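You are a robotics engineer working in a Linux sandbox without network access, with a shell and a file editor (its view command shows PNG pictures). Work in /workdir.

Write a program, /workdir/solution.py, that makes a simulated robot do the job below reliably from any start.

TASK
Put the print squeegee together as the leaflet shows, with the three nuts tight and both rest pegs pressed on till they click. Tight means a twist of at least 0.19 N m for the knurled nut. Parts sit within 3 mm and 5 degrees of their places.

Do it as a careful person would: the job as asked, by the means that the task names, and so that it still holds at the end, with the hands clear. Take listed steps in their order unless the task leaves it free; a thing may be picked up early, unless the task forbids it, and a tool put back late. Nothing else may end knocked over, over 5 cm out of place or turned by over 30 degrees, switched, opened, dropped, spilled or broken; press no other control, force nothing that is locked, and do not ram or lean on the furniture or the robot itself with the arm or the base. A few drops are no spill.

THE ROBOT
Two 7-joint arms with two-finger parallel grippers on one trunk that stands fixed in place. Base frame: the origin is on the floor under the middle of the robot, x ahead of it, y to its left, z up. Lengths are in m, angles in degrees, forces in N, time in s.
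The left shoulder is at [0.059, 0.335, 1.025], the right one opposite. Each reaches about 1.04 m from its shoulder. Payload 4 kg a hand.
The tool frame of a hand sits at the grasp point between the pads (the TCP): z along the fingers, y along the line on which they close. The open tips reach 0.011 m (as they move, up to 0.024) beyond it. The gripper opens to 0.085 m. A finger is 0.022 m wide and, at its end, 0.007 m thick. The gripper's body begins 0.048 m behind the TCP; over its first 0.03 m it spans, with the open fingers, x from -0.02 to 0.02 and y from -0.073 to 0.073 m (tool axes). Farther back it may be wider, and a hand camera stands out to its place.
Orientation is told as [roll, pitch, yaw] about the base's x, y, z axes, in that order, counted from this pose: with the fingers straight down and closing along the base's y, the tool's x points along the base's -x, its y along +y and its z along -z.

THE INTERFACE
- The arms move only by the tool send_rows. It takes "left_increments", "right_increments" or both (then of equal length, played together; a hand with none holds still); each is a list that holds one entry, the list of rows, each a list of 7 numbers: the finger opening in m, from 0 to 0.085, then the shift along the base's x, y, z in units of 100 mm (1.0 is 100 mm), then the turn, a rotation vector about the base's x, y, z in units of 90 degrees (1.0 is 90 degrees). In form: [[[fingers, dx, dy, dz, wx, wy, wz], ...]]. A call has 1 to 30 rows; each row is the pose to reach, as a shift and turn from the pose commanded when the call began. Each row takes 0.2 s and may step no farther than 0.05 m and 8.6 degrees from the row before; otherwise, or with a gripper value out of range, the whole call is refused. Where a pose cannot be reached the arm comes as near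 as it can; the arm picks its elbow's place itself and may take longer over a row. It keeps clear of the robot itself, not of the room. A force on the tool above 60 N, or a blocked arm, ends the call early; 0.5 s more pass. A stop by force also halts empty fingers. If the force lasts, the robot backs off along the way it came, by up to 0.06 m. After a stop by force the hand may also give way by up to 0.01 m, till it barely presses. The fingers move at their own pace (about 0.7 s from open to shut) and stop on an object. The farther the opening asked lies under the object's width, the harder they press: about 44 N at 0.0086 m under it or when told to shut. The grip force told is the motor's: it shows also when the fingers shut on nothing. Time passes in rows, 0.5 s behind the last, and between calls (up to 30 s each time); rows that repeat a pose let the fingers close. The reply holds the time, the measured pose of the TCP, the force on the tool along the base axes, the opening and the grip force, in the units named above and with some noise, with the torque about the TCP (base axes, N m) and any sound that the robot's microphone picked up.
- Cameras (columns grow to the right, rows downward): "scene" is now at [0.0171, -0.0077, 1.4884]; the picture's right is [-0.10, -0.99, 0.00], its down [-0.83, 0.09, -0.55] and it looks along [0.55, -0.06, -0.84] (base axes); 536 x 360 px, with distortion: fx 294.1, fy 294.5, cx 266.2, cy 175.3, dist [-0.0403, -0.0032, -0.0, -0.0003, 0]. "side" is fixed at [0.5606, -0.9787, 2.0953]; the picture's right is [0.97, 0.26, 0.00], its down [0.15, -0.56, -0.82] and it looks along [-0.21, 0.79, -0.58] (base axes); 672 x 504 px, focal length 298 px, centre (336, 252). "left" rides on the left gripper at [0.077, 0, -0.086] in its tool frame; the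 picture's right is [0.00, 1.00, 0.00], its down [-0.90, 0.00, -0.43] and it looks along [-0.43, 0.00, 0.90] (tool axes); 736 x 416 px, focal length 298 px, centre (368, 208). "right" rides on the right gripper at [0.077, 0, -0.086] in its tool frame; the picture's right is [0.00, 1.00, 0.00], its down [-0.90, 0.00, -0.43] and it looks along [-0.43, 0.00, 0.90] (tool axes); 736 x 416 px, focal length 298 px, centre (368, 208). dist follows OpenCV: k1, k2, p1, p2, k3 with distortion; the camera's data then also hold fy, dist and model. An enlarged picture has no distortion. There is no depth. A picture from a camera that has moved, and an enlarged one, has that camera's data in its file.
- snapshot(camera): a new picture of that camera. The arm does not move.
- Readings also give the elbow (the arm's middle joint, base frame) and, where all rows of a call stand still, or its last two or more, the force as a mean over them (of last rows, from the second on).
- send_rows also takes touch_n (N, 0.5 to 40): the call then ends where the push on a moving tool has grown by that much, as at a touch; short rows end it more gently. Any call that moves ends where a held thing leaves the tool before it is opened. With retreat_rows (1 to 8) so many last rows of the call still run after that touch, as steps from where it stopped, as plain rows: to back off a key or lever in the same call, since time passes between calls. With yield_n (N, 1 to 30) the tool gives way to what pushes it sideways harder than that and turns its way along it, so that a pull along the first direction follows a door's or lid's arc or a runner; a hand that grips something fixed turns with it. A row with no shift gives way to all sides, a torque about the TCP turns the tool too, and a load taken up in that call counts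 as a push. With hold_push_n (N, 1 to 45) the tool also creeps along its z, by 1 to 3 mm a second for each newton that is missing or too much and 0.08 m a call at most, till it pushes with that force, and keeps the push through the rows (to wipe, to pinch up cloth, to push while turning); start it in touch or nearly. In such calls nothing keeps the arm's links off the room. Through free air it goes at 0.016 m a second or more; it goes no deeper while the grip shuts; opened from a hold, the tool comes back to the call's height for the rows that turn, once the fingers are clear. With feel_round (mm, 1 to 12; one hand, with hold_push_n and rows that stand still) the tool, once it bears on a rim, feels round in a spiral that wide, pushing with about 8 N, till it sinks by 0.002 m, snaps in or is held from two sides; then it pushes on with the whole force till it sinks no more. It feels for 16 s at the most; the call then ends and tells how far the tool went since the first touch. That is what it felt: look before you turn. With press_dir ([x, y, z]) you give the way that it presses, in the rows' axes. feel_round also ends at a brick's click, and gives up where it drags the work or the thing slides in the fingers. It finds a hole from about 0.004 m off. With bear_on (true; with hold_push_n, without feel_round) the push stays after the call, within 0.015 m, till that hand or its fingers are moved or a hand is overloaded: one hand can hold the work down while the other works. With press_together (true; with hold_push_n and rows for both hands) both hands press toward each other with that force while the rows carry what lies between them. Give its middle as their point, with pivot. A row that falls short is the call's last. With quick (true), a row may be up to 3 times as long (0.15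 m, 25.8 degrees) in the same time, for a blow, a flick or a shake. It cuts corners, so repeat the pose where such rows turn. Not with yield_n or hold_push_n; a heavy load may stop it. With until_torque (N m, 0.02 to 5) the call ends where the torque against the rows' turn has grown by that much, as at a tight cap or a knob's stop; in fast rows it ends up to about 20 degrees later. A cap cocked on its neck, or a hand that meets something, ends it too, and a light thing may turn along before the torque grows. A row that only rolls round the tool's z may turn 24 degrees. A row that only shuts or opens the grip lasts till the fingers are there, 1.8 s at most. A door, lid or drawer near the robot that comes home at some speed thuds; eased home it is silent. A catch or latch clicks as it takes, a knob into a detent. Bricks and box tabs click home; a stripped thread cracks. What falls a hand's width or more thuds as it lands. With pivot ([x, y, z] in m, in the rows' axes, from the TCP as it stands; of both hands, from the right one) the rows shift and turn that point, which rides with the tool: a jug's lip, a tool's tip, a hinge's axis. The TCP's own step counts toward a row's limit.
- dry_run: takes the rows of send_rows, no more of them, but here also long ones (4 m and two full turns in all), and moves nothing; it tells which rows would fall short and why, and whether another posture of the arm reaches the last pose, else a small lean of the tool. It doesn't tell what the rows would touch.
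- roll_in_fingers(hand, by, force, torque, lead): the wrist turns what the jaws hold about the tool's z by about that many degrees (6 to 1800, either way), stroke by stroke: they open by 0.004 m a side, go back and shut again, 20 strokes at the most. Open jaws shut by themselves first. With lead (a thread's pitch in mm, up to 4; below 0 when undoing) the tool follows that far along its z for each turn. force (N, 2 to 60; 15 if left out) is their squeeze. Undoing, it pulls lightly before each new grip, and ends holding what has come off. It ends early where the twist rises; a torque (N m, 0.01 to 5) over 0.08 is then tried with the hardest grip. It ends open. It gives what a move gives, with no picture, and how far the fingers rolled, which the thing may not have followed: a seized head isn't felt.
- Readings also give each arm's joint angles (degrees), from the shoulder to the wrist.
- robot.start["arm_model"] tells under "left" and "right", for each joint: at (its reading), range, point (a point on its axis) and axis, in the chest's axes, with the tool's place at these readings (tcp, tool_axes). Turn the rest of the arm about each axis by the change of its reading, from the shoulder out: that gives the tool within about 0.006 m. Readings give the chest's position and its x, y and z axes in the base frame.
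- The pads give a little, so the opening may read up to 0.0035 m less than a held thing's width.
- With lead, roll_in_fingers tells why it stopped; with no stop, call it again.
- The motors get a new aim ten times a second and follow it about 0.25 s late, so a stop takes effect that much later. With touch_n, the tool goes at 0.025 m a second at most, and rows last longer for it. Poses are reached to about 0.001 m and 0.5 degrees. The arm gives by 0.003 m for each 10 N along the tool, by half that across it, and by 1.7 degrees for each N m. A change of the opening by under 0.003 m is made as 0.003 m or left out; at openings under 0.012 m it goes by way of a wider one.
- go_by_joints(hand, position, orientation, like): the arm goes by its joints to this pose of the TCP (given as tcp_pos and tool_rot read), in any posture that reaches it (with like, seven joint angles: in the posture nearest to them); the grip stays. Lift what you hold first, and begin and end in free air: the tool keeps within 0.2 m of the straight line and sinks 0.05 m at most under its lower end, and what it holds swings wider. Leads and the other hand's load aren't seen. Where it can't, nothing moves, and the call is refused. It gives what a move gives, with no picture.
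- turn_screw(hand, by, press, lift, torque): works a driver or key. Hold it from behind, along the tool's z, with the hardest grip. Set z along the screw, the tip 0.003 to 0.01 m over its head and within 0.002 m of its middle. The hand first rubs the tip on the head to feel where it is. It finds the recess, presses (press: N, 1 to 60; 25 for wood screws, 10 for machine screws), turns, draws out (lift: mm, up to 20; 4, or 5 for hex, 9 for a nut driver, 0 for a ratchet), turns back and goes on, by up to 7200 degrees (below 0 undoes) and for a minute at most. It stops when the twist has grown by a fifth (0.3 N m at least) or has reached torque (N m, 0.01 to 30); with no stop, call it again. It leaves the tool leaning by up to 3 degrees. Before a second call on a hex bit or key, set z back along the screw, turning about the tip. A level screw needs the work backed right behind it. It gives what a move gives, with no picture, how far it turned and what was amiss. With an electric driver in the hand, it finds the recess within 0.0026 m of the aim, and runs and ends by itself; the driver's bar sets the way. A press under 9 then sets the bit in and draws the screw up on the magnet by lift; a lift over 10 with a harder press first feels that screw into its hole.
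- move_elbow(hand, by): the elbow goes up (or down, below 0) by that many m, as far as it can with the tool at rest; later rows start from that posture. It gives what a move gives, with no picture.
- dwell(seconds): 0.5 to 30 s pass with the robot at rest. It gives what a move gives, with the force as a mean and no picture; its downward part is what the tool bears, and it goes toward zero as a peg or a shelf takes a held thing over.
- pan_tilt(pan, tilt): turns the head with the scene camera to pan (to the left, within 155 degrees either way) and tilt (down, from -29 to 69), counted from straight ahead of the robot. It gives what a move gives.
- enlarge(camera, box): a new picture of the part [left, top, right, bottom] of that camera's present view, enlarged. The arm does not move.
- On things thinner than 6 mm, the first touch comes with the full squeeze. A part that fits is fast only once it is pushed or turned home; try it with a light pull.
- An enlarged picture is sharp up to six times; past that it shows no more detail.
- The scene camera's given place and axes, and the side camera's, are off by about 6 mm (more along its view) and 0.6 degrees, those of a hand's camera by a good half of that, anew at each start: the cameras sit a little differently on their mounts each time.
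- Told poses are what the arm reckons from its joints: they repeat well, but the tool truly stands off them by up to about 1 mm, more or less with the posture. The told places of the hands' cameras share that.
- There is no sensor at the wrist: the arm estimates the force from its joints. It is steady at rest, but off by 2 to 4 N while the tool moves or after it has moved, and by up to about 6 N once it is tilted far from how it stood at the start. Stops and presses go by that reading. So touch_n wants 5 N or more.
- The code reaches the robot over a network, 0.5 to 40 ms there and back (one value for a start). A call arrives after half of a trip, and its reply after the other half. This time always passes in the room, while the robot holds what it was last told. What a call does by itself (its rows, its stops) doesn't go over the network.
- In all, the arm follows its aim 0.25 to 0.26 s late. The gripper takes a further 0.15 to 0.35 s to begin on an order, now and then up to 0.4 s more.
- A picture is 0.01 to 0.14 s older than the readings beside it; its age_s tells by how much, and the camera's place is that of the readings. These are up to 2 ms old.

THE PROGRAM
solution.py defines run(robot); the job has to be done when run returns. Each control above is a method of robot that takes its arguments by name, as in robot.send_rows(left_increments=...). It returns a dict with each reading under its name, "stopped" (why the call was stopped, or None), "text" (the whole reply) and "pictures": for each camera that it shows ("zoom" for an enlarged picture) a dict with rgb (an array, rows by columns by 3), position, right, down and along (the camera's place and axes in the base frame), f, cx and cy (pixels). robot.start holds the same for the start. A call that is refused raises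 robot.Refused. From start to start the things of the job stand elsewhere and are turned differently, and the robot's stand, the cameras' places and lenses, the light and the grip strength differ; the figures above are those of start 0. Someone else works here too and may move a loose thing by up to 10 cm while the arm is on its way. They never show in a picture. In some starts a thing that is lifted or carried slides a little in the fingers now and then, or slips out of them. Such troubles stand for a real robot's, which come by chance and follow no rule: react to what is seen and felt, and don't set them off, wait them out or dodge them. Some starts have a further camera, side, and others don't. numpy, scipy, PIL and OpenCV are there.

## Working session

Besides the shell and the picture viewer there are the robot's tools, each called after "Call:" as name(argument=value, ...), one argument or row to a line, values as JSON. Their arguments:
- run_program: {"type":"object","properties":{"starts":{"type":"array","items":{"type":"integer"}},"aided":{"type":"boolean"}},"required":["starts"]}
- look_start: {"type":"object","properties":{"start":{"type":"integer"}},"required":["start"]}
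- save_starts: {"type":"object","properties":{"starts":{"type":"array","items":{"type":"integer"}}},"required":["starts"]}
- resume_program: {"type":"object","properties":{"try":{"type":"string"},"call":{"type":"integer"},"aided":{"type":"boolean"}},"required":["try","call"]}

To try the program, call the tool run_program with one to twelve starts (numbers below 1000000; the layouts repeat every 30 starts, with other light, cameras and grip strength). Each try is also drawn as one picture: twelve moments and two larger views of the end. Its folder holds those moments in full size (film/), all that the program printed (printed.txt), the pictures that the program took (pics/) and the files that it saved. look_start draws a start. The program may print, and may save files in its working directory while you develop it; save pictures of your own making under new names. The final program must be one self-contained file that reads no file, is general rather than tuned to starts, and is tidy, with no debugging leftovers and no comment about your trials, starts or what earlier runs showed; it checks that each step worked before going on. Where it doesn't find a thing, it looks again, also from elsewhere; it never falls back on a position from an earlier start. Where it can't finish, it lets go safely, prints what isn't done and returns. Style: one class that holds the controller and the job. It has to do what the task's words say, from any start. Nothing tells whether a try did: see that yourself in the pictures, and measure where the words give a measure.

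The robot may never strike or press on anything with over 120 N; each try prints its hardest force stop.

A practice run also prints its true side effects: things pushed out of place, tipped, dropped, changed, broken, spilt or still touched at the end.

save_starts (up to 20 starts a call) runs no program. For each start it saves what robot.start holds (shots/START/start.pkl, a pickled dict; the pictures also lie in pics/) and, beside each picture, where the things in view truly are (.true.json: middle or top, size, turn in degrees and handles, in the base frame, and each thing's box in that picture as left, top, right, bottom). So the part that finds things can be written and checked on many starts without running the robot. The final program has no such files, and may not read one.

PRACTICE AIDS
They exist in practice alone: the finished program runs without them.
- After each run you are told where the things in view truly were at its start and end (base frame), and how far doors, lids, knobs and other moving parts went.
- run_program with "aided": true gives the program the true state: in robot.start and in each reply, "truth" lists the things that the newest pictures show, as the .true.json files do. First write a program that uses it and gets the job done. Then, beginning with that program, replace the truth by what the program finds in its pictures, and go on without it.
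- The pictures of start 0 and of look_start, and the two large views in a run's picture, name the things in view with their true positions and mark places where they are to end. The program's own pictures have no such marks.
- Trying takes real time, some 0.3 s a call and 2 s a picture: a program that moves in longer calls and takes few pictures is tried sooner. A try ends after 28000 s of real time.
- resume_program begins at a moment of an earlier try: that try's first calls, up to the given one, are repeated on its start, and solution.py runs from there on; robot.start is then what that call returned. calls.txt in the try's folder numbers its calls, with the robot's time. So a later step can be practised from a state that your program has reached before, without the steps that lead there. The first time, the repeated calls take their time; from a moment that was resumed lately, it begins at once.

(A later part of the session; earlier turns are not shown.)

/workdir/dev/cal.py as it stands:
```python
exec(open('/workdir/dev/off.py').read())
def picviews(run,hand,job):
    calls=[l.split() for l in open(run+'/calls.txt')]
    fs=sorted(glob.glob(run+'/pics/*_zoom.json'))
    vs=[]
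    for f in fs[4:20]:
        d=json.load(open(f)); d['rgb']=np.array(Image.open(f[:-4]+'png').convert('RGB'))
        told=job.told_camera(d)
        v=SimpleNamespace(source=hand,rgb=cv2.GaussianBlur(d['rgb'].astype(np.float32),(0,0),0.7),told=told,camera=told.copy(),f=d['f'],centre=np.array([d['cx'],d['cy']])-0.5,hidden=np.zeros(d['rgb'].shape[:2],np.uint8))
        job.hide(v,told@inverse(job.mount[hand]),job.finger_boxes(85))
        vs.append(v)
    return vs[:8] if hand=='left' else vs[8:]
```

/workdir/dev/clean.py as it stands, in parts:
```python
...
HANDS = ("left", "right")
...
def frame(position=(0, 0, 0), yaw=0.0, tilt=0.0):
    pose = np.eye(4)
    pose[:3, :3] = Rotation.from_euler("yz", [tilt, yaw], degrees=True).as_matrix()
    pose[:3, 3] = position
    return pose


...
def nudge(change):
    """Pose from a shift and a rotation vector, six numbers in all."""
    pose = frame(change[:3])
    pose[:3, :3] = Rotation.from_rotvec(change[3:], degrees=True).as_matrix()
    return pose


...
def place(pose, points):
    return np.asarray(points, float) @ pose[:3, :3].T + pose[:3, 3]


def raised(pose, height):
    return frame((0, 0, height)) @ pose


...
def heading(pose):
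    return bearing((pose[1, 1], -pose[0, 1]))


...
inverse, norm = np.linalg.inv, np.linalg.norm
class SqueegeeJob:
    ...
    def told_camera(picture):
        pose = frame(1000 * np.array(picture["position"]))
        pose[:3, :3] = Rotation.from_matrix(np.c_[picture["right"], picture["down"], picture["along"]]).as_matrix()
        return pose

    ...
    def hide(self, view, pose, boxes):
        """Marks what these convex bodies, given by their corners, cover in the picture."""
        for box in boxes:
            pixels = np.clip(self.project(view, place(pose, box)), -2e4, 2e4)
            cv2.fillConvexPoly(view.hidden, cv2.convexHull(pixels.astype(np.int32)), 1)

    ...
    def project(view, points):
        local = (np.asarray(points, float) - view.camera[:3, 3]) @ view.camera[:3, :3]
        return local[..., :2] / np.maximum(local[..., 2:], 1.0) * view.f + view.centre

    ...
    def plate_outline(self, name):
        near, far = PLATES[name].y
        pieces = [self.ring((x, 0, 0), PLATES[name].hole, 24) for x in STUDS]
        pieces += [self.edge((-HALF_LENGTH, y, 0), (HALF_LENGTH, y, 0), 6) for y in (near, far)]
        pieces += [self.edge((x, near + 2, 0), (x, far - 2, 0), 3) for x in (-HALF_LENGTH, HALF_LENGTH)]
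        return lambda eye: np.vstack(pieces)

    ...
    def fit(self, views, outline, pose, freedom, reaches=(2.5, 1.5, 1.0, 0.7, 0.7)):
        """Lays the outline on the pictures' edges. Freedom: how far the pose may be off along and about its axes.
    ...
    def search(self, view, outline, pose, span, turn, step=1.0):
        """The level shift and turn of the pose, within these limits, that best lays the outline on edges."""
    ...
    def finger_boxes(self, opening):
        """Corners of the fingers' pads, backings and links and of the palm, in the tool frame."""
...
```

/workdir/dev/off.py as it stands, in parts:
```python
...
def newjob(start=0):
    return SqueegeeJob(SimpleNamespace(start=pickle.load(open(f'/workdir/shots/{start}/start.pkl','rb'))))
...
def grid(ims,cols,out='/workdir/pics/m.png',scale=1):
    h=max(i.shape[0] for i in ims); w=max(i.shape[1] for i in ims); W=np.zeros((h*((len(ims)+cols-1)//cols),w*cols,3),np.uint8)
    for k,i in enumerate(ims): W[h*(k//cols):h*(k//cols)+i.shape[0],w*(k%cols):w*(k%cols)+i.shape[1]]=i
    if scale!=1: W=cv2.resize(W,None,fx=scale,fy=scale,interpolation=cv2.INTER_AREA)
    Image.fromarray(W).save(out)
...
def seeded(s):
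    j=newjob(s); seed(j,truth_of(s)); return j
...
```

View /workdir/pics/m.png

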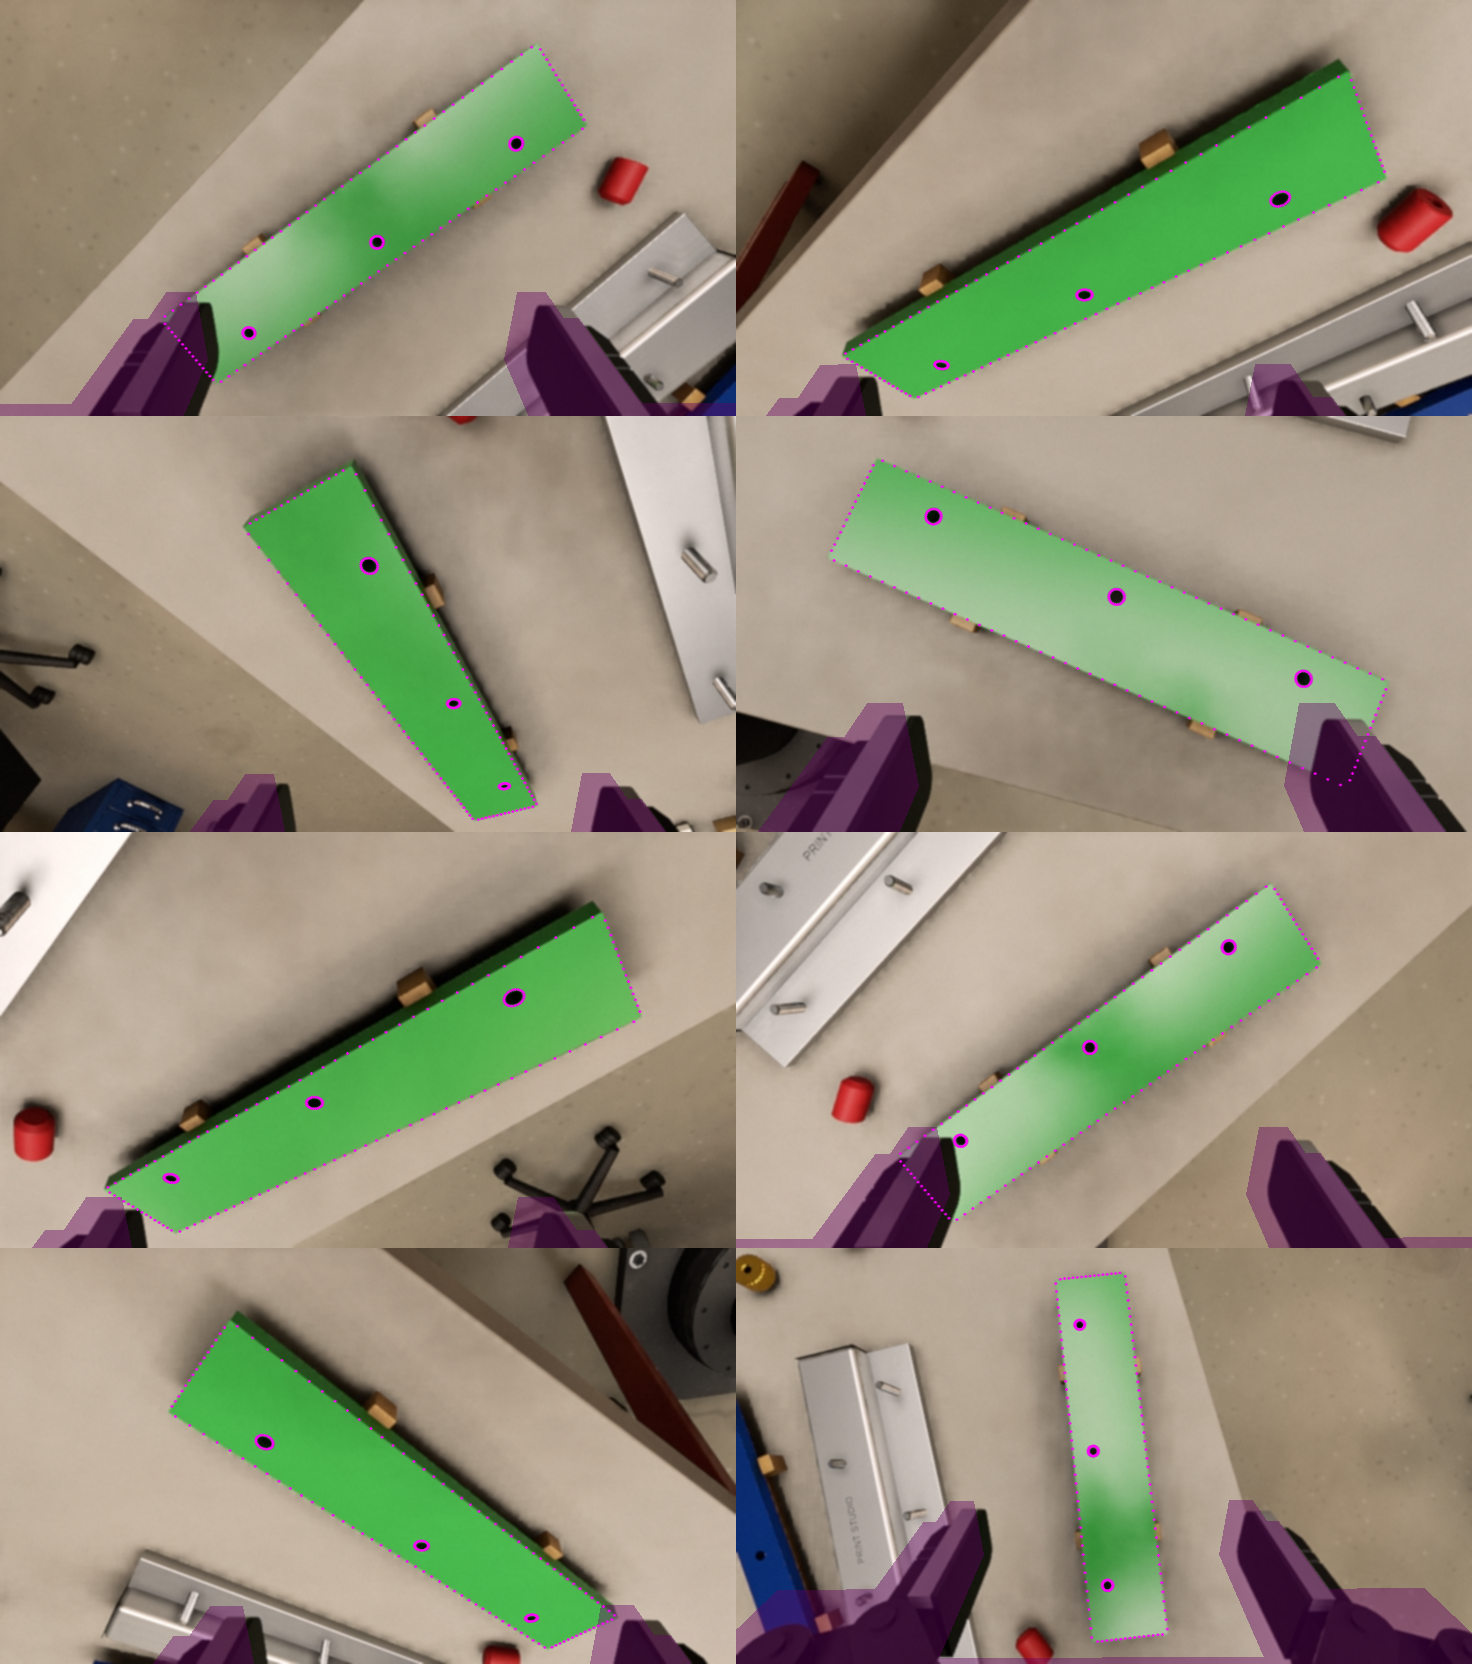

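```bash
cd /workdir && cat >> dev/cal.py <<'EOF'
def sight(j,views,rub):
    outline=j.plate_outline('rubber'); S=[]
    for v in views:
        guesses=[j.search(v,outline,raised(rub,h),32,4,2) for h in range(-30,31,10)]
        seen,m=max((j.fit([v],outline,g,(8,8,10,2,2,3),(4,3,2,1,0.7)) for g in guesses),key=lambda f:f[1])
        S.append((v,seen))
    return S
def solve(j,sightings,rubber,show=False):
    marks = np.array([(-90, 0, 0), (0, 0, 0), (90, 0, 0), (-60, -36, 0), (60, -36, 0)])
    def errors(u):
        points = place(frame(u[6:9], u[9]), marks)
        gaps = [u[:6] / (20, 20, 20, 2, 2, 2)]
        for view, seen in sightings:
            true = SimpleNamespace(camera=view.told @ nudge(u[:6]), f=view.f, centre=view.centre)
            scale = norm(seen[:3, 3] - view.camera[:3, 3]) / view.f
            gaps.append(scale * (j.project(true, points) - j.project(view, place(seen, marks))).ravel())
        return np.concatenate(gaps)
    b=least_squares(errors, np.r_[np.zeros(6), rubber[:3, 3], heading(rubber)])
    if show: print(b.fun[6:].reshape(-1,10))
    return round(float(np.sqrt(np.mean(b.fun**2))),2),b.x
EOF
cat > /tmp/a.py <<'EOF'
exec(open('/workdir/dev/cal.py').read())
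j=newjob(6)
for run,rub in (('runs/058_start96',frame((529.08,-190.04,764.87),-53.97)),('runs/058_start114',frame((473,-162,762),-49)),('runs/058_start90',frame((531,-134,762),-43))):
  for h in HANDS:
    V=picviews(run,h,j); S=sight(j,V,rub); print(run,h,*solve(j,S,rub,h=='right'))
EOF
python3 /tmp/a.py; sed -n 1,60p runs/058_start96/joints.txt | grep " r " | head -16
```

```text
runs/058_start96 left 0.12 [  -0.3     0.23    4.24   -0.21    0.05    0.11  530.39 -195.67  760.83  -53.87]
[[ 0.47 -0.88  1.14 -0.98  0.97 -0.51  1.01 -0.83  1.03 -0.69]
 [-0.55 -0.09 -0.77 -0.42 -0.92 -0.67 -0.57 -0.41 -0.86 -0.78]
 [ 0.04  0.13 -0.37  0.1  -0.49  0.28  0.02 -0.16 -0.4   0.07]
 [ 0.54  0.37  0.97  0.44  0.51  0.12  0.78  0.55  1.    0.2 ]
 [-0.4   0.19 -0.19  0.3  -0.    0.51 -0.3  -0.22 -0.29 -0.05]
 [ 0.28 -0.17  0.28 -0.33  0.15 -0.41  0.39 -0.46  0.06 -0.5 ]
 [-1.07  0.77 -0.81  0.68 -1.07  0.13 -0.76  0.84 -0.39  0.37]
 [ 0.52  0.48  0.15  0.67 -0.25  0.44  0.2   0.31 -0.15  0.65]]
runs/058_start96 right 0.56 [  -9.57   -0.59    1.27   -0.01    1.17   -1.39  531.05 -195.33  761.08  -52.33]
runs/058_start114 left 0.21 [  -0.99    1.5     4.68   -0.06   -0.12   -0.04  475.98 -162.55  760.63  -49.48]
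[[ 0.23 -0.36  0.61 -0.48  0.6  -0.24  0.42 -0.35  0.53 -0.35]
 [ 0.1   0.01  0.07 -0.1   0.08  0.03  0.11 -0.08  0.05  0.02]
 [-0.23  0.23 -0.11  0.23 -0.    0.4  -0.01 -0.06 -0.01  0.09]
 [ 0.41  0.22  0.3   0.19  0.31  0.2   0.34  0.16  0.3   0.2 ]
 [ 0.18  0.18  0.26  0.4   0.22  0.8   0.14 -0.14 -0.    0.2 ]
 [-0.5   0.27 -0.42  0.07 -0.33 -0.16 -0.34  0.08 -0.38 -0.08]
 [-0.55 -0.32 -0.41 -0.33 -0.65 -0.59 -0.39 -0.38 -0.24 -0.63]
 [ 0.11  0.17 -0.09  0.13 -0.26  0.21 -0.03 -0.02 -0.26  0.28]]
runs/058_start114 right 0.3 [  -0.15    1.59   -2.75    0.08    0.62   -0.44  472.75 -161.38  762.1   -48.8 ]
runs/058_start90 left 0.29 [   1.2     1.65   -1.54   -0.01   -0.4     0.39  532.63 -132.17  760.34  -43.82]
[[ 0.07  0.14  0.16  0.05  0.17  0.05  0.13  0.15  0.25 -0.01]
 [ 0.55 -0.21  0.57 -0.12  0.5  -0.01  0.64 -0.37  0.63 -0.25]
 [-0.01  0.63 -0.16  0.22 -0.02  0.19  0.22  0.16  0.05  0.  ]
 [-0.17 -0.05 -0.04  0.16  0.15  0.4  -0.24  0.07 -0.01  0.4 ]
 [ 0.12  0.6   0.09  0.46 -0.34  0.55  0.08  0.25 -0.33  0.08]
 [-0.18  0.16 -0.15 -0.02 -0.23 -0.09 -0.09  0.03 -0.2  -0.12]
 [-0.39 -0.09 -0.45 -0.31 -0.54 -0.62 -0.41 -0.34 -0.44 -0.73]
 [ 0.05 -0.32  0.01 -0.33  0.08  0.    0.02 -0.38 -0.05 -0.13]]
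runs/058_start90 right 0.29 [   1.47   -2.39   -1.08    0.07   -0.41   -0.08  530.66 -134.05  762.51  -43.25]
4.6 r -45 40 -89 94 41 86 134 | 455 -297 1024 0 0 0 | 504 87 133 | 1 -2 -1 | 2  
7.3 r -74 35 -75 102 36 72 100 | 409 -500 969 0 0 -70 | 465 79 89 | -6 50 37 | 11  
75.6 r -16 62 -70 73 45 92 131 | 531 -202 894 0 15 0 | 594 90 134 | 10 -14 -19 | 11  
80.5 r -24 38 -70 125 74 49 88 | 454 -202 875 0 -20 0 | 350 63 83 | -40 37 49 | 7  
86.3 r 10 49 -46 84 50 80 33 | 511 -133 874 0 -20 -80 | 550 92 25 | -40 36 53 | 12  
91.8 r -50 43 -65 116 30 27 33 | 502 -240 888 0 30 -120 | 393 35 14 | -12 43 43 | 11  
97.5 r 2 60 -27 50 16 94 -22 | 592 -202 874 0 -20 180 | 671 101 -35 | -19 51 48 | 12  
102.2 r 0 26 -25 110 29 36 -44 | 515 -204 895 0 15 -180 | 434 65 -77 | -95 145 101 | 7  
108.6 r -17 31 -15 105 -17 44 -84 | 511 -272 875 0 -20 80 | 458 53 -137 | -16 183 104 | 16  
114.1 r 40 35 2 98 34 57 -120 | 502 -166 888 0 30 120 | 493 95 -148 | -156 147 105 | 11  
121.4 r -70 40 -80 104 37 71 62 | 425 -445 956 0 5 -98 | 456 74 56 | -5 22 17 | 20  
122.9 r -76 45 -88 102 46 80 89 | 410 -500 969 0 0 -70 | 466 79 89 | 1 -6 -9 | 5  
127.1 r -32 16 -8 103 3 61 133 | 410 -500 970 0 0 -70 | 466 79 89 | 32 212 93 | 0  
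142.6 r 0 45 -26 73 13 80 155 | 528 -196 898 0 15 0 | 596 90 134 | -42 87 70 | 11  
147.0 r 16 19 -11 126 35 21 123 | 450 -196 879 0 -20 0 | 350 63 83 | -139 178 112 | 7  
152.8 r 40 40 8 85 15 65 59 | 508 -127 878 0 -21 -80 | 554 93 24 | -140 154 94 | 12  
```

```bash
cd /workdir && nproc && cat > /tmp/b.py <<'EOF'
exec(open('/workdir/dev/cal.py').read())
import os,re
from multiprocessing import Pool
cv2.setNumThreads(1)
def work(run):
    s=int(run.split('start')[1]); j=seeded(s%30); rub=j.parts['rubber']; outline=j.plate_outline('rubber')
    fs=sorted(glob.glob(run+'/pics/*_zoom.json'))
    fs=[f for f in fs if json.load(open(f))['position'][2]<1.1][:16]
    if len(fs)<16: return None
    out=[]
    for k,f in enumerate(fs):
        d=json.load(open(f)); d['rgb']=np.array(Image.open(f[:-4]+'png').convert('RGB')); told=j.told_camera(d); hand=HANDS[k//8]
        v=SimpleNamespace(source=hand,rgb=cv2.GaussianBlur(d['rgb'].astype(np.float32),(0,0),0.7),told=told,camera=told.copy(),f=d['f'],centre=np.array([d['cx'],d['cy']])-0.5,hidden=np.zeros(d['rgb'].shape[:2],np.uint8))
        if abs(place(inverse(told),rub[:3,3])[2]-240)>25: return None
        j.hide(v,told@inverse(j.mount[hand]),j.finger_boxes(85))
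        seen,m=max((j.fit([v],outline,j.search(v,outline,raised(rub,h),14,2,2),(8,8,10,2,2,3),(4,3,2,1,0.7)) for h in (-8,0,8)),key=lambda f:f[1])
        if m<0.8: return None
        out.append((dict(told=told,camera=told,f=v.f,centre=v.centre),seen))
    return run,s,rub,out,j.mount
runs=[r for r in sorted(glob.glob('runs/0[3-5]*_start*')) if os.path.exists(r+'/pics') and int(r[5:8]) in (30,31,32,33,34,41,42,48,54,55,56,57,58)]
with Pool(4) as p: res=[r for r in p.map(work,runs) if r]
pickle.dump(res,open('/tmp/cal.pkl','wb')); print(len(runs),len(res),sorted(r[1] for r in res))
EOF
time python3 /tmp/b.py; python3 - <<'EOF'
import json
print([t for t in json.load(open('/workdir/shots/6/pics/000_scene.true.json'))['things'] if 'rubber' in t['name']])
EOF
```

```text
2
66 64 [1, 1, 2, 4, 5, 5, 7, 7, 8, 8, 9, 10, 10, 11, 13, 14, 16, 17, 19, 20, 21, 21, 22, 22, 23, 24, 24, 25, 26, 26, 27, 28, 29, 32, 35, 38, 46, 47, 49, 60, 61, 63, 64, 66, 67, 68, 69, 70, 71, 72, 73, 90, 90, 93, 96, 96, 99, 102, 105, 108, 111, 114, 114, 117]
[{'name': 'squeegee rubber', 'centre': [0.523, -0.202, 0.756], 'size': [0.25, 0.05, 0.009], 'yaw': -54.0, 'tilt': 0, 'foot_top_z': [0.752, 0.761], 'box': [279, 162, 349, 219]}]
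real	2m10.456s
user	3m48.598s
sys	0m18.898s
```

```bash
cd /workdir && cat > /tmp/c.py <<'EOF'
exec(open('/workdir/dev/cal.py').read())
res=pickle.load(open('/tmp/cal.pkl','rb'))
j=newjob(0)
marks = np.array([(-90, 0, 0), (0, 0, 0), (90, 0, 0), (-60, -36, 0), (60, -36, 0)])
def solve2(S,rubber,st=0.5,sr=0.06,sm=0.12,prior=(3,3,5,.35,.35,.35)):
    """linearised GLS, iterated"""
    def res_(u,view,seen,own=np.zeros(6)):
        true = SimpleNamespace(camera=view.told @ nudge(u[:6]+own), f=view.f, centre=view.centre)
        scale = norm(seen[:3, 3] - view.camera[:3, 3]) / view.f
        return scale * (j.project(true, place(frame(u[6:9], u[9]), marks)) - j.project(view, place(seen, marks))).ravel()
    u0=np.r_[np.zeros(6), rubber[:3, 3], heading(rubber)]
    W=[]
    for view,seen in S:
        J=np.stack([(res_(u0,view,seen,e*1e-3)-res_(u0,view,seen))/1e-3 for e in np.eye(6)],1)*([st]*3+[sr]*3)
        W.append(np.linalg.inv(np.linalg.cholesky(J@J.T+sm**2*np.eye(10))))
    def errors(u): return np.concatenate([u[:6]/prior]+[w@res_(u,*s) for w,s in zip(W,S)])
    b=least_squares(errors,u0); return float(np.sqrt(np.mean(b.fun**2))),b.x
def evaluate(name,fn):
    rows=[]
    for run,s,rub,out,mount in res:
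        for k in (0,1):
            S=[(SimpleNamespace(**v),seen) for v,seen in out[8*k:8*k+8]]
            r,x=fn(S,rub); rows.append((s,k,r,*x[:6],*(x[6:9]-rub[:3,3]),x[9]-heading(rub)))
    a=np.array(rows); a[:,11]-=0.5-0  # truth z is rounded
    a[:,11]=np.array([r[11] for r in rows])+np.array([rub[2,3] for _,_,rub,_,_ in res for k in (0,1)])-761
    d=a[0::2,9:]-a[1::2,9:]
    print('%-22s'%name,'rms med/max %.2f %.2f'%(np.median(a[:,2]),a[:,2].max()),'mount sd',a[:,3:9].std(0),'z mean/sd/max %.2f %.2f %.2f'%(a[:,11].mean(),a[:,11].std(),abs(a[:,11]).max()),'L-R sd',d.std(0),'max',abs(d).max(0))
    return a
if __name__=='__main__':
    a=evaluate('old',lambda S,r:solve(j,S,r))
    for st,sr,sm in ((0.5,0.06,0.12),(0.3,0.04,0.12),(0.5,0.06,0.25),(0.3,0.1,0.2),(0.3,0.02,0.3)):
        b=evaluate(str((st,sr,sm)),lambda S,r:solve2(S,r,st,sr,sm))
        if (st,sr,sm)==(0.5,0.06,0.12): print(b[np.isin(b[:,0],(90,96,114))])
EOF
time python3 /tmp/c.py
```

```text
old                    rms med/max 0.17 0.55 mount sd [2.32 1.87 4.2  0.19 0.27 0.29] z mean/sd/max -0.23 0.50 1.52 L-R sd [1.45 1.43 0.71 0.36] max [3.27 3.14 2.32 1.48]
(0.5, 0.06, 0.12)      rms med/max 0.58 0.92 mount sd [2.03 1.86 4.14 0.18 0.2  0.18] z mean/sd/max -0.29 0.46 1.46 L-R sd [1.43 1.41 0.64 0.17] max [3.15 2.74 2.35 0.56]
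[[114.     0.     0.69  -1.14   2.19   4.33   0.06  -0.07  -0.03   1.68  -0.77  -0.08  -0.5 ]
 [114.     1.     0.75   1.07   1.43  -2.69   0.03   0.33  -0.14  -1.31   0.46   1.09  -0.16]
 [ 90.     0.     0.76   0.24   1.37  -1.5   -0.09  -0.17  -0.19   1.12   1.68  -0.59  -0.19]
 [ 90.     1.     0.67   1.02  -3.23  -0.57  -0.11  -0.3   -0.18  -0.74   0.07   1.17  -0.14]
 [ 96.     0.     0.5   -0.45   0.04   4.72  -0.23   0.06   0.21  -1.39  -0.3   -0.55   0.04]
 [ 96.     1.     0.91  -4.86  -0.28   0.94   0.08   0.05  -0.32  -0.54   0.2    0.09   0.42]
 [114.     0.     0.73  -1.2    1.76   4.59   0.01  -0.08  -0.06   1.81  -0.85  -0.24  -0.45]
 [114.     1.     0.73   1.08   1.36  -2.53   0.04   0.34  -0.17  -1.34   0.37   0.9   -0.13]
 [ 90.     0.     0.79   0.09   1.33  -1.56  -0.11  -0.13  -0.24   1.08   1.69  -0.57  -0.13]
 [ 90.     1.     0.67   1.03  -3.29  -0.57  -0.12  -0.31  -0.17  -0.76   0.06   1.18  -0.15]
 [ 96.     0.     0.48  -0.31   0.14   4.33  -0.23   0.05   0.22  -1.43  -0.18  -0.23   0.02]
 [ 96.     1.     0.9   -4.98  -0.43   0.9    0.04   0.1   -0.36  -0.59   0.1    0.29   0.47]]
(0.3, 0.04, 0.12)      rms med/max 0.64 1.12 mount sd [2.05 1.87 4.17 0.18 0.21 0.18] z mean/sd/max -0.27 0.47 1.49 L-R sd [1.43 1.41 0.65 0.15] max [3.16 2.73 2.31 0.48]
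(0.5, 0.06, 0.25)      rms med/max 0.35 0.64 mount sd [1.99 1.83 4.13 0.16 0.19 0.12] z mean/sd/max -0.25 0.47 1.49 L-R sd [1.43 1.42 0.66 0.17] max [3.17 2.9  2.37 0.45]
(0.3, 0.1, 0.2)        rms med/max 0.41 0.73 mount sd [2.   1.84 4.14 0.17 0.19 0.13] z mean/sd/max -0.30 0.47 1.43 L-R sd [1.43 1.42 0.64 0.17] max [3.14 2.9  2.33 0.47]
(0.3, 0.02, 0.3)       rms med/max 0.37 0.87 mount sd [2.01 1.83 4.17 0.16 0.19 0.12] z mean/sd/max -0.23 0.48 1.52 L-R sd [1.44 1.43 0.69 0.18] max [3.2  3.01 2.34 0.5 ]
real	0m28.043s
user	0m27.923s
sys	0m0.084s
```

```bash
cd /workdir && python3 - <<'EOF'
import glob,re,numpy as np
rows=[];st=[];hd=[];inb=[]
for f in sorted(glob.glob('runs/0[3-5]*_start*/out.txt')):
    L=open(f).read().split('\n'); cal=[float(re.findall(r'[-\d.]+',l.split('[')[1])[8]) for l in L if 'calibrated' in l]
    if len(cal)<2: continue
    cur=None; o=[]
    for l in L:
        w=l.split()
        if ' on pin ' in l: cur=[float(w[3])]; o.append(cur)
        elif cur and ' pushed ' in l: cur+= [float(w[2]), 'snap' in l]
        elif cur and ' pressed ' in l and len(cur)<7: cur+=[float(w[2]),'snap' in l]
        if ' on stud ' in l: st.append(float(w[3]))
        if ' hold at ' in l: hd.append(float(w[3]))
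        if ' in by ' in l: inb.append(float(w[3]))
    for c in o:
        if len(c)==7: rows.append(c+[cal[0]-761,cal[1]-761])
a=np.array(rows,float); np.set_printoptions(precision=2,suppress=True,linewidth=160)
print(len(a)); print('mean',a.mean(0)); print('sd',a.std(0)); print('min',a.min(0)); print('max',a.max(0))
print('no snap',a[(a[:,2]+a[:,4]+a[:,6])==0]); print('on pin - pressed',np.sort(a[:,0]-a[:,5]))
for n,v in (('stud',st),('hold',hd),('in',inb)): v=np.sort(v); print(n,len(v),v.mean().round(2),v.std().round(2),v[:6],v[-6:])
EOF
```

```text
49
mean [ 4.2   0.73  0.63 -0.57  0.37 -0.79  0.    0.03  0.09]
sd [0.51 2.22 0.48 0.53 0.48 0.52 0.   0.43 0.5 ]
min [ 3.02 -4.47  0.   -2.88  0.   -2.98  0.   -0.67 -0.59]
max [ 5.02  4.08  1.    0.27  1.   -0.03  0.    1.39  1.8 ]
no snap []
on pin - pressed [3.32 3.7  3.83 4.02 4.27 4.3  4.3  4.31 4.32 4.34 4.44 4.56 4.59 4.59 4.62 4.68 4.73 4.76 4.83 4.84 4.85 4.89 4.99 5.   5.01 5.05 5.08 5.08 5.1  5.11 5.12
 5.16 5.17 5.19 5.3  5.41 5.44 5.51 5.52 5.58 5.58 5.64 5.68 5.83 5.83 5.92 6.11 6.49 6.61]
stud 78 -0.73 0.5 [-1.9  -1.78 -1.53 -1.48 -1.46 -1.35] [0.17 0.19 0.2  0.24 0.31 0.42]
hold 78 -0.8 0.97 [-3.36 -3.02 -2.63 -2.49 -2.45 -2.22] [0.54 0.56 0.59 0.59 0.86 1.17]
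in 82 6.28 1.55 [0.34 0.5  3.82 4.44 4.7  4.89] [ 8.89  8.93  9.15  9.9  10.34 10.77]
```

View /workdir/runs/057_start114/film.png

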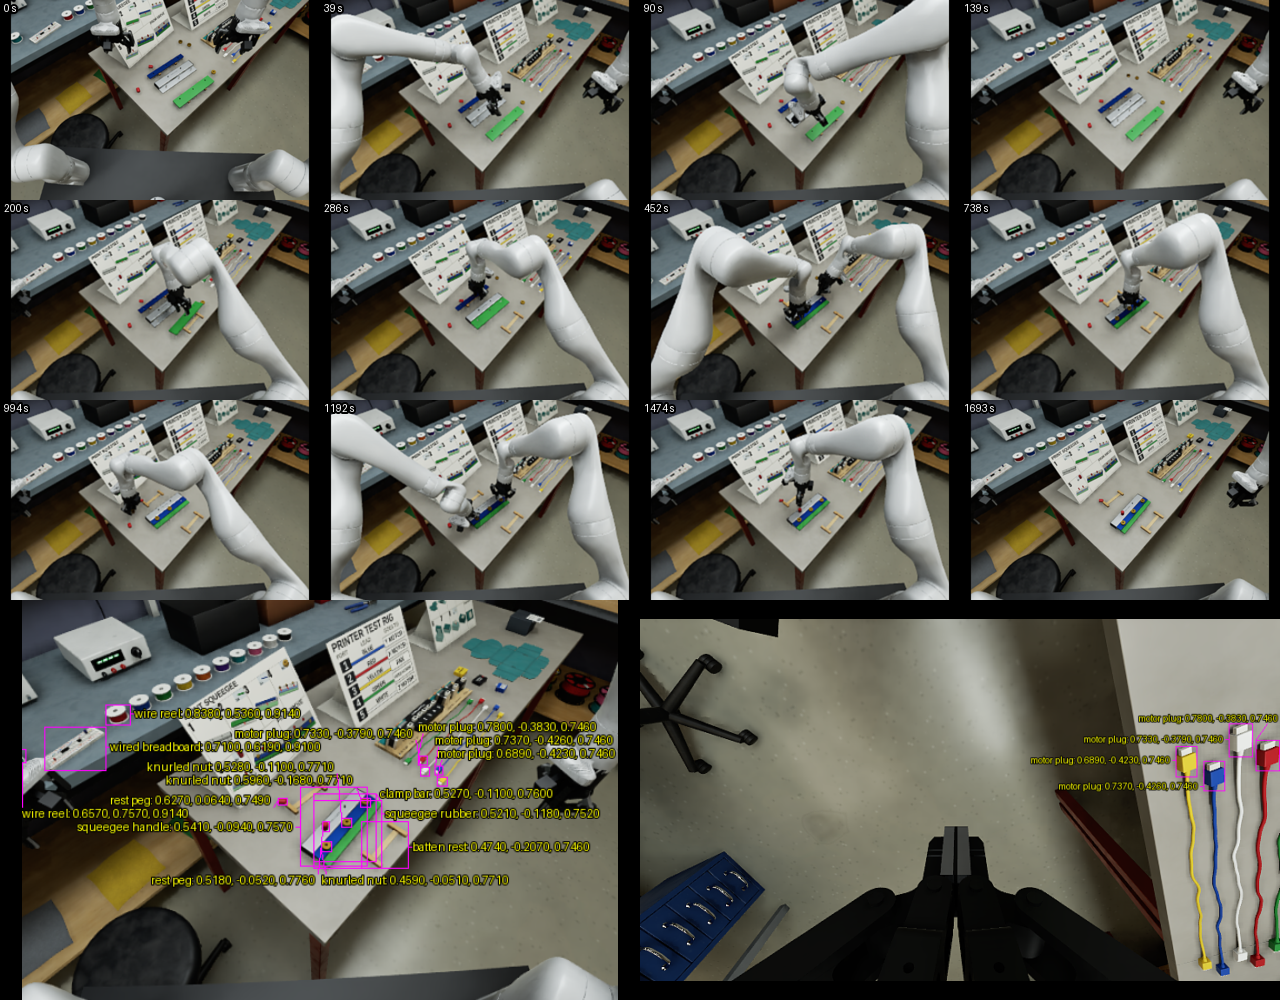

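```bash
cd /workdir && sed -n 66,150p runs/057_start114/calls.txt | awk '{printf "%s:%s:%s ", $1, $2, substr($4,1,4)}'; cat src/6_round.py
```

```text
66:128.2:send 67:129.2:dwel 68:129.2:enla 69:130.2:dwel 70:130.2:enla 71:131.4:dwel 72:131.4:enla 73:139.0:dwel 74:139.0:enla 75:140.2:dwel 76:140.2:enla 77:143.0:dwel 78:143.0:enla 79:148.8:send 80:149.8:dwel 81:149.8:enla 82:151.3:send 83:152.2:send 84:153.1:send 85:155.2:send 86:157.0:send 87:158.3:send 88:159.3:dwel 89:159.3:enla 90:160.6:send 91:164.7:send 92:165.7:dwel 93:165.7:enla 94:173.1:dwel 95:173.1:enla 96:177.2:dwel 97:177.2:enla 98:179.9:dwel 99:179.9:enla 100:183.4:send 101:184.4:dwel 102:184.4:enla 103:189.8:send 104:190.8:dwel 105:190.8:enla 106:193.3:send 107:195.4:send 108:197.3:send 109:199.0:send 110:200.3:send 111:205.0:send 112:206.1:send 113:207.2:dwel 114:207.2:enla 115:215.1:dwel 116:215.1:enla 117:219.7:dwel 118:219.7:enla 119:222.4:dwel 120:222.4:enla 121:226.1:send 122:227.1:dwel 123:227.1:enla 124:231.6:send 125:236.2:send 126:237.2:dwel 127:237.2:enla 128:239.3:send 129:241.4:send 130:243.4:send 131:244.7:send 132:245.7:dwel 133:245.7:enla 134:247.3:send 135:248.4:dwel 136:248.4:enla 137:250.7:send 138:251.7:dwel 139:251.7:enla 140:252.7:send 141:253.6:send 142:254.5:send 143:255.4:send 144:257.7:send 145:259.0:send 146:260.3:send 147:263.7:send 148:264.7:dwel 149:264.7:enla 150:271.5:send     # ---------------------------------------------------------------- readying the nuts and pegs

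    def loose(self, *kinds):
        return [name for name in self.parts if kind_of(name) in kinds]

    def on_table(self, name, pose, spot):
        """The pose shifted so that the part rests on the table with its middle over the spot."""
        body = place(pose, self.turned(SHAPES[kind_of(name)]))
        return frame((*(spot[:2] - self.middle(name, pose)[:2]), self.table - body[:, 2].min())) @ pose

    @staticmethod
    def middle(name, pose):
        return place(pose, (0, 0, SHAPES[kind_of(name)][-1][1] / 2))

    def close_view(self, hand, point):
        """A clear pose of the hand that shows a point from near by and from well above."""
        options = []
        for yaw, tilt, distance in itertools.product(range(-180, 180, 30), (-25, -10, 5, 25, 40), (150, 190)):
            pose = stance((0, 0, 0), yaw, tilt)
            pose[:3, 3] = point - place(pose @ self.mount[hand], (0, -0.2 * distance, distance))
            swing = abs(self.arm_shape(hand, pose)[2]) / 10
            options.append((self.effort(hand, pose) + self.crowding(pose) + abs(tilt) + distance / 3 + swing, pose))
        for cost, pose in sorted(options, key=lambda option: option[0]):
            if cost < np.inf and self.room_at(pose, WIDE_OPEN) > 12:
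                return pose
        raise RuntimeError("there is no room for a close look")

    def fits_on_table(self, name, view, mask, spot):
        """Fits of a nut or peg that lies, stands or is upside down on the table."""
        kind, outline = kind_of(name), self.outline_of(name)
        lying = [self.on_table(name, frame(yaw=yaw, tilt=90), spot) for yaw in range(0, 360, 15)]
        lying.sort(key=lambda pose: -self.coverage(view, mask, kind, pose))
        fits = [self.fit([view], outline, pose, (1, 8, 8, 20, 1, 0)) for pose in lying[:6]]
        for tilt in (0, 180):
            pose = self.search(view, outline, self.on_table(name, frame(tilt=tilt), spot), 13, 0)
            fits.append(self.fit([view], outline, pose, (8, 8, 1, 0, 0, 0)))
        return fits

    def fits_anyhow(self, name, view, mask):
        """Fits of a nut or peg that lies on other things or leans against them."""
        kind, outline, fits = kind_of(name), self.outline_of(name), []
        pixel = np.argwhere(mask).mean(0)[::-1]
        for tilt in (0, 25, 60, 90, 120, 155, 180):
            poses = []
            for level, yaw in itertools.product((10, 18, 26, 34, 42), range(0, 360, 20) if tilt % 180 else [0]):
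                pose = frame(self.on_level(view, pixel, self.table + level), yaw, tilt)
                poses.append(pose @ frame(-self.middle(name, np.eye(4))))
            poses.sort(key=lambda pose: -self.coverage(view, mask, kind, pose))
            freedom = {0: (8, 8, 8, 0, 0, 0), 90: (8, 8, 8, 20, 1, 0)}.get(tilt % 180, (8, 8, 8, 15, 15, 0))
            fits += [self.fit([view], outline, pose, freedom) for pose in poses[:4]]
        return [fit for fit in fits if place(fit[0], self.turned(SHAPES[kind]))[:, 2].min() > self.table - 3]

    def inspect_round(self, hand, name):
        """Measures where a nut or peg is, and whether it stands, lies, leans or is upside down."""
        kind, middle = kind_of(name), self.middle(name, self.parts[name])
        self.use(hand)
        self.jaws[hand] = WIDE_OPEN
        self.travel(hand, self.close_view(hand, middle))
        view = self.look(hand, middle + corners((-42, 42), (-42, 42), (0,)))
        patches = [patch for patch in self.round_patches(view, kind, middle[2])
                   if patch.area > 150 and norm(patch.middle - middle) < 45]
        self.decoys.append(middle)
        self.require(patches, f"the {name} is not where it was seen")
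        patch = min(patches, key=lambda patch: norm(patch.middle - middle))
        mask = cv2.fillConvexPoly(np.zeros_like(view.hidden), cv2.convexHull(patch.contour), 1)

        def merit(fit):
            pose, match = fit
            return match + self.coverage(view, mask, kind, pose) + 0.12 * (lean(pose) > 135) + 0.08 * steady(pose)

        best = max(self.fits_on_table(name, view, mask, patch.middle), key=merit)
        self.note("   fits", merit(best), lean(best[0]))
        if best[1] < 0.85 or merit(best) < 2.85:
            best = max([best] + self.fits_anyhow(name, view, mask), key=lambda fit: merit(fit) + 0.08 * (fit is best))
            self.note("   ANYHOW", merit(best), lean(best[0]))
        self.note("inspect", name, best[1], view, best[0], self.parts[name])
        self.require(best[1] > 0.55, f"the {name} is hard to make out")
        self.decoys.pop()
        self.parts[name] = best[0]

    @staticmethod
    def grip_yaws(pose):
        """Headings of a hand whose jaws close on a round part's level diameter."""
        if steady(pose) and abs(pose[2, 2]) > 0.5:
            return np.arange(-180, 180, 15)
        return bearing(pose[:3, 2]) + np.array([0, 180])

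    def turning_grips(self, name, pose):
        """Tilted poses of a hand that can turn a nut or peg by a right angle, each with its tilt after that."""
        body = place(pose, self.turned(SHAPES[kind_of(name)]))
        for tilt, yaw in itertools.product(TURNING_TILTS, self.grip_yaws(pose)):
            tool, after = stance(self.middle(name, pose), yaw, tilt), tilt - 90 * np.sign(tilt)
            tips, later_up = place(tool, self.tips(self.width_of(name))), frame(yaw=yaw, tilt=tilt - after)[:3, 2]
            for up, gap in ((np.eye(3)[2], 1.8), (later_up, TURNED_GAP[kind_of(name)])):
                tool[:3, 3] += up * ((body @ up).min() - (tips @ up).min() + gap)
            if lean(stance((0, 0, 0), 0, after) @ inverse(tool) @ pose) < lean(pose) - 45:
                yield tool, after

    def carrying_grips(self, name, pose, tilts, tight=False):
        """Poses of a hand on a nut or peg, each with its tilt; in a tight place also off its middle or by its ends."""
        kind, point, yaws = kind_of(name), self.middle(name, pose), self.grip_yaws(pose)
        heights = place(pose, self.turned(SHAPES[kind]))[:, 2]
        standing = len(yaws) > 2
        if standing:
            point[2] = heights.max()
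        elif tight and steady(pose):
            yaws = np.r_[yaws, yaws + 90]
        for tilt, yaw in itertools.product(tilts, yaws):
            depth = STANDING_GRIP[kind] + min(abs(tilt) / 15, 1.5) if standing else point[2] - heights.min() - 1.8
            for offset in (0, -4, 4, -8, 8) if tight and abs(tilt) < 20 else (0,):
                yield self.grip(name, place(frame(point, yaw), (offset, 0, 0)), yaw, tilt, depth - 2 * tight), tilt

    def effort(self, hand, pose):
        """Zero where the arm is at ease at and above this pose; infinite where it can't be there."""
        strain = max(self.strain(hand, raised(pose, height)) for height in (0, 60))
        return max(strain + 25, 0) if strain < 5 else np.inf

    def crowding(self, pose):
        """Grows with how much of the hand is over things on the table whose shape is not known."""
        body = place(pose, corners((-40, 0, 50, 100), (-70, 0, 70), (0, -50, -100, -150)))
        return 60 * self.on_map(self.clutter, body).mean()

    def is_clear(self, name, pose, tool, spare):
        """Whether the hand has room round a part at this pose, with its jaws that much wider."""
        opening = self.width_of(name, inverse(tool) @ pose) + spare
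        return self.height_of(tool, opening) > -1 and self.room_at(tool, opening, (name,)) > spare / 8

    def upright_grip(self, hand, name):
        """The hand's best pose straight above a part that stands upright, or None."""
        pose, opening = self.parts[name], self.width_of(name) + ROUND_SPARE
        if lean(pose) > 6:
            return None
        options = [(self.effort(hand, tool) + self.crowding(tool) + abs(self.arm_shape(hand, tool)[2]) / 20, tool)
                   for tool, _ in self.carrying_grips(name, pose, (0,))]
        options = [(cost - 3 * min(self.room_at(tool, opening, (name,)), 10), tool)
                   for cost, tool in options if cost < np.inf and self.is_clear(name, pose, tool, ROUND_SPARE)]
        return min(options, key=lambda option: option[0])[1] if options else None

    def free_spots(self, name):
        """Bare places on the table that both hands reach, the best first."""
        places = corners(*(np.arange(low, high, 12) for low, high in WORK_AREA), [self.table])
        room = self.on_map(self.bare, places)
        for into, half in self.obstacles((name,)) + self.as_obstacles(self.parts["handle"], [FOOTPRINT]):
            room = np.minimum(room, norm(np.maximum(np.abs(place(into, places)) - half, 0), axis=1))
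        reach = np.array([norm((places - self.shoulder[hand])[:, :2], axis=1) for hand in HANDS])
        rating = np.minimum(room, 70) - np.abs(reach - 540).max(0) / 6
        usable, spots = (room > 32) & (reach.max(0) < 690), []
        for index in np.argsort(-rating):
            if usable[index] and all(norm(places[index] - spot) > 40 for spot in spots):
                spots.append(places[index])
        return spots[:6]

    def ways_to_take(self, name, pose, grips, spare, hands=HANDS):
        """Those grips on a part that a hand can take, the best first, each with how the part then meets the table."""
        ways = []
        for tool, tilt in grips:
            hold = inverse(tool) @ pose
            cost = lean(tool @ FINGERS_DOWN) / 2 + self.crowding(tool) + 2 * abs(self.middle(name, hold)[0])
            ways += [(cost + self.effort(hand, tool), hand, tool, stance((0, 0, 0), 0, tilt) @ hold) for hand in hands]
        for cost, hand, tool, carried in sorted(ways, key=lambda way: way[0]):
            if cost < np.inf and self.is_clear(name, pose, tool, spare):
                yield hand, tool, carried

    def place_for(self, hand, name, hold, carried):
        """Where the hand, with this hold on a part, can set it down so that it is upright or can be turned."""
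        options = []
        for (rank, spot), yaw in itertools.product(enumerate(self.free_spots(name)), range(0, 360, 20)):
            target = self.on_table(name, frame(yaw=yaw) @ carried, spot)
            tool = target @ inverse(hold)
            swing = self.arm_shape(hand, tool)[2] - self.arm_shape(hand, self.parts[name] @ inverse(hold))[2]
            options.append((self.effort(hand, tool) + 6 * rank + abs(swing) / 15, target, tool))
        for cost, target, tool in sorted(options, key=lambda option: option[0]):
            if cost < np.inf and self.is_clear(name, target, tool, ROUND_SPARE):
                turns = self.ways_to_take(name, target, self.turning_grips(name, target), ROUND_SPARE)
                if lean(target) < 20 or not steady(target) or any(turns):
                    return target
        return None

    def plan_shift(self, name, hands):
        """A hand, its pose on the part, how much wider its jaws open, and the part's new pose; or None."""
        pose, tilts = self.parts[name], (0, -12, 12, -24, 24, -33, 36, 45)
        for grips, spare in ((self.turning_grips(name, pose) if steady(pose) else (), ROUND_SPARE),
                             (self.carrying_grips(name, pose, tilts), ROUND_SPARE),
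                             (self.carrying_grips(name, pose, tilts, tight=True), TIGHT_SPARE)):
            for hand, tool, carried in itertools.islice(self.ways_to_take(name, pose, grips, spare, hands), 5):
                target = self.place_for(hand, name, inverse(tool) @ pose, carried)
                if target is not None:
                    return hand, tool, spare, target
        return None

    def drag_round(self, name):
        """Draws a nut or peg that the fingers can't get round a little way toward bare table."""
        middle, obstacles = self.middle(name, self.parts[name]), self.obstacles((name,))
        ways = [frame(yaw=yaw)[:3, 0] * SHORT_DRAG for yaw in range(0, 360, 30)]
        way = max(ways, key=lambda way: min(self.on_map(self.bare, middle + way), 25)
                  + sum(self.clearance([middle + share * way], obstacles) for share in (0.5, 1, 1.5)))
        top = middle + (0, 0, SHAPES[kind_of(name)][1][0])
        self.drag(name, [top + share * way for share in (-0.2, 0, 0.2)], way)

    def shift(self, name):
        """Takes a nut or peg to a free spot, and turns it toward upright on the way if it can."""
        nearest = min(HANDS, key=lambda hand: norm(self.parts[name][:3, 3] - self.shoulder[hand]))
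        self.inspect_round(nearest, name)
        plan = self.plan_shift(name, HANDS)
        if plan and plan[0] != nearest:
            self.inspect_round(plan[0], name)
            plan = self.plan_shift(name, plan[:1]) or plan
        if plan is None:
            self.drag_round(name)
            raise RuntimeError(f"the fingers had no room round the {name}")
        hand, tool, spare, target = plan
        self.note("shift", name, hand, spare, lean(self.parts[name]), lean(target), target[:3, 3])
        self.pick(hand, name, tool, spare)
        self.set_down(hand, target)

    def take_upright(self, hand, kind):
        """Gets a nut or peg into the hand, upright and on the hand's axis."""
        names = self.loose(kind)
        self.require(names, f"no {kind} is in sight")
        name = min(names, key=lambda name: norm(self.parts[name][:3, 3] - self.shoulder[hand]))
        for _ in range(7):
            if self.upright_grip(hand, name) is None:
                self.shift(name)
                continue
            self.inspect_round(hand, name)
            tool = self.upright_grip(hand, name)
            if tool is not None:
                self.pick(hand, name, tool, ROUND_SPARE)
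                return name
        raise RuntimeError(f"the {name} does not come upright")

    def in_the_way(self, handle):
        """Nuts and pegs that the handle at this pose, with the rubber on it, would cover or keep the fingers from."""
        footprint, names = self.as_obstacles(handle, [FOOTPRINT]), []
        for name in self.loose(*SHAPES):
            middle = self.middle(name, self.parts[name])
            unchanged = handle is self.parts["handle"] and place(inverse(handle), middle)[1] > FLANGE_Y[1]
            if not unchanged and self.clearance(middle[None], footprint) < (20 if lean(self.parts[name]) < 20 else 33):
                names.append(name)
        return names
```

```bash
cd /workdir && python3 - <<'EOF'
exec(open('/workdir/dev/off.py').read())
fs=sorted(glob.glob('runs/057_start114/pics/*_zoom.png'))
print([ (k,f[-12:-9]) for k,f in enumerate(fs)][24:48])
ims=[np.array(Image.open(fs[k]).convert('RGB')) for k in (26,27,28,29,32,33,34,35,38)]
ims=[cv2.resize(i,(500,300)) for i in ims]
grid(ims,3)
EOF
```

```text
[(24, '095'), (25, '097'), (26, '101'), (27, '110'), (28, '115'), (29, '117'), (30, '120'), (31, '122'), (32, '125'), (33, '129'), (34, '139'), (35, '142'), (36, '144'), (37, '146'), (38, '150'), (39, '154'), (40, '161'), (41, '164'), (42, '167'), (43, '178'), (44, '184'), (45, '195'), (46, '198'), (47, '200')]
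```

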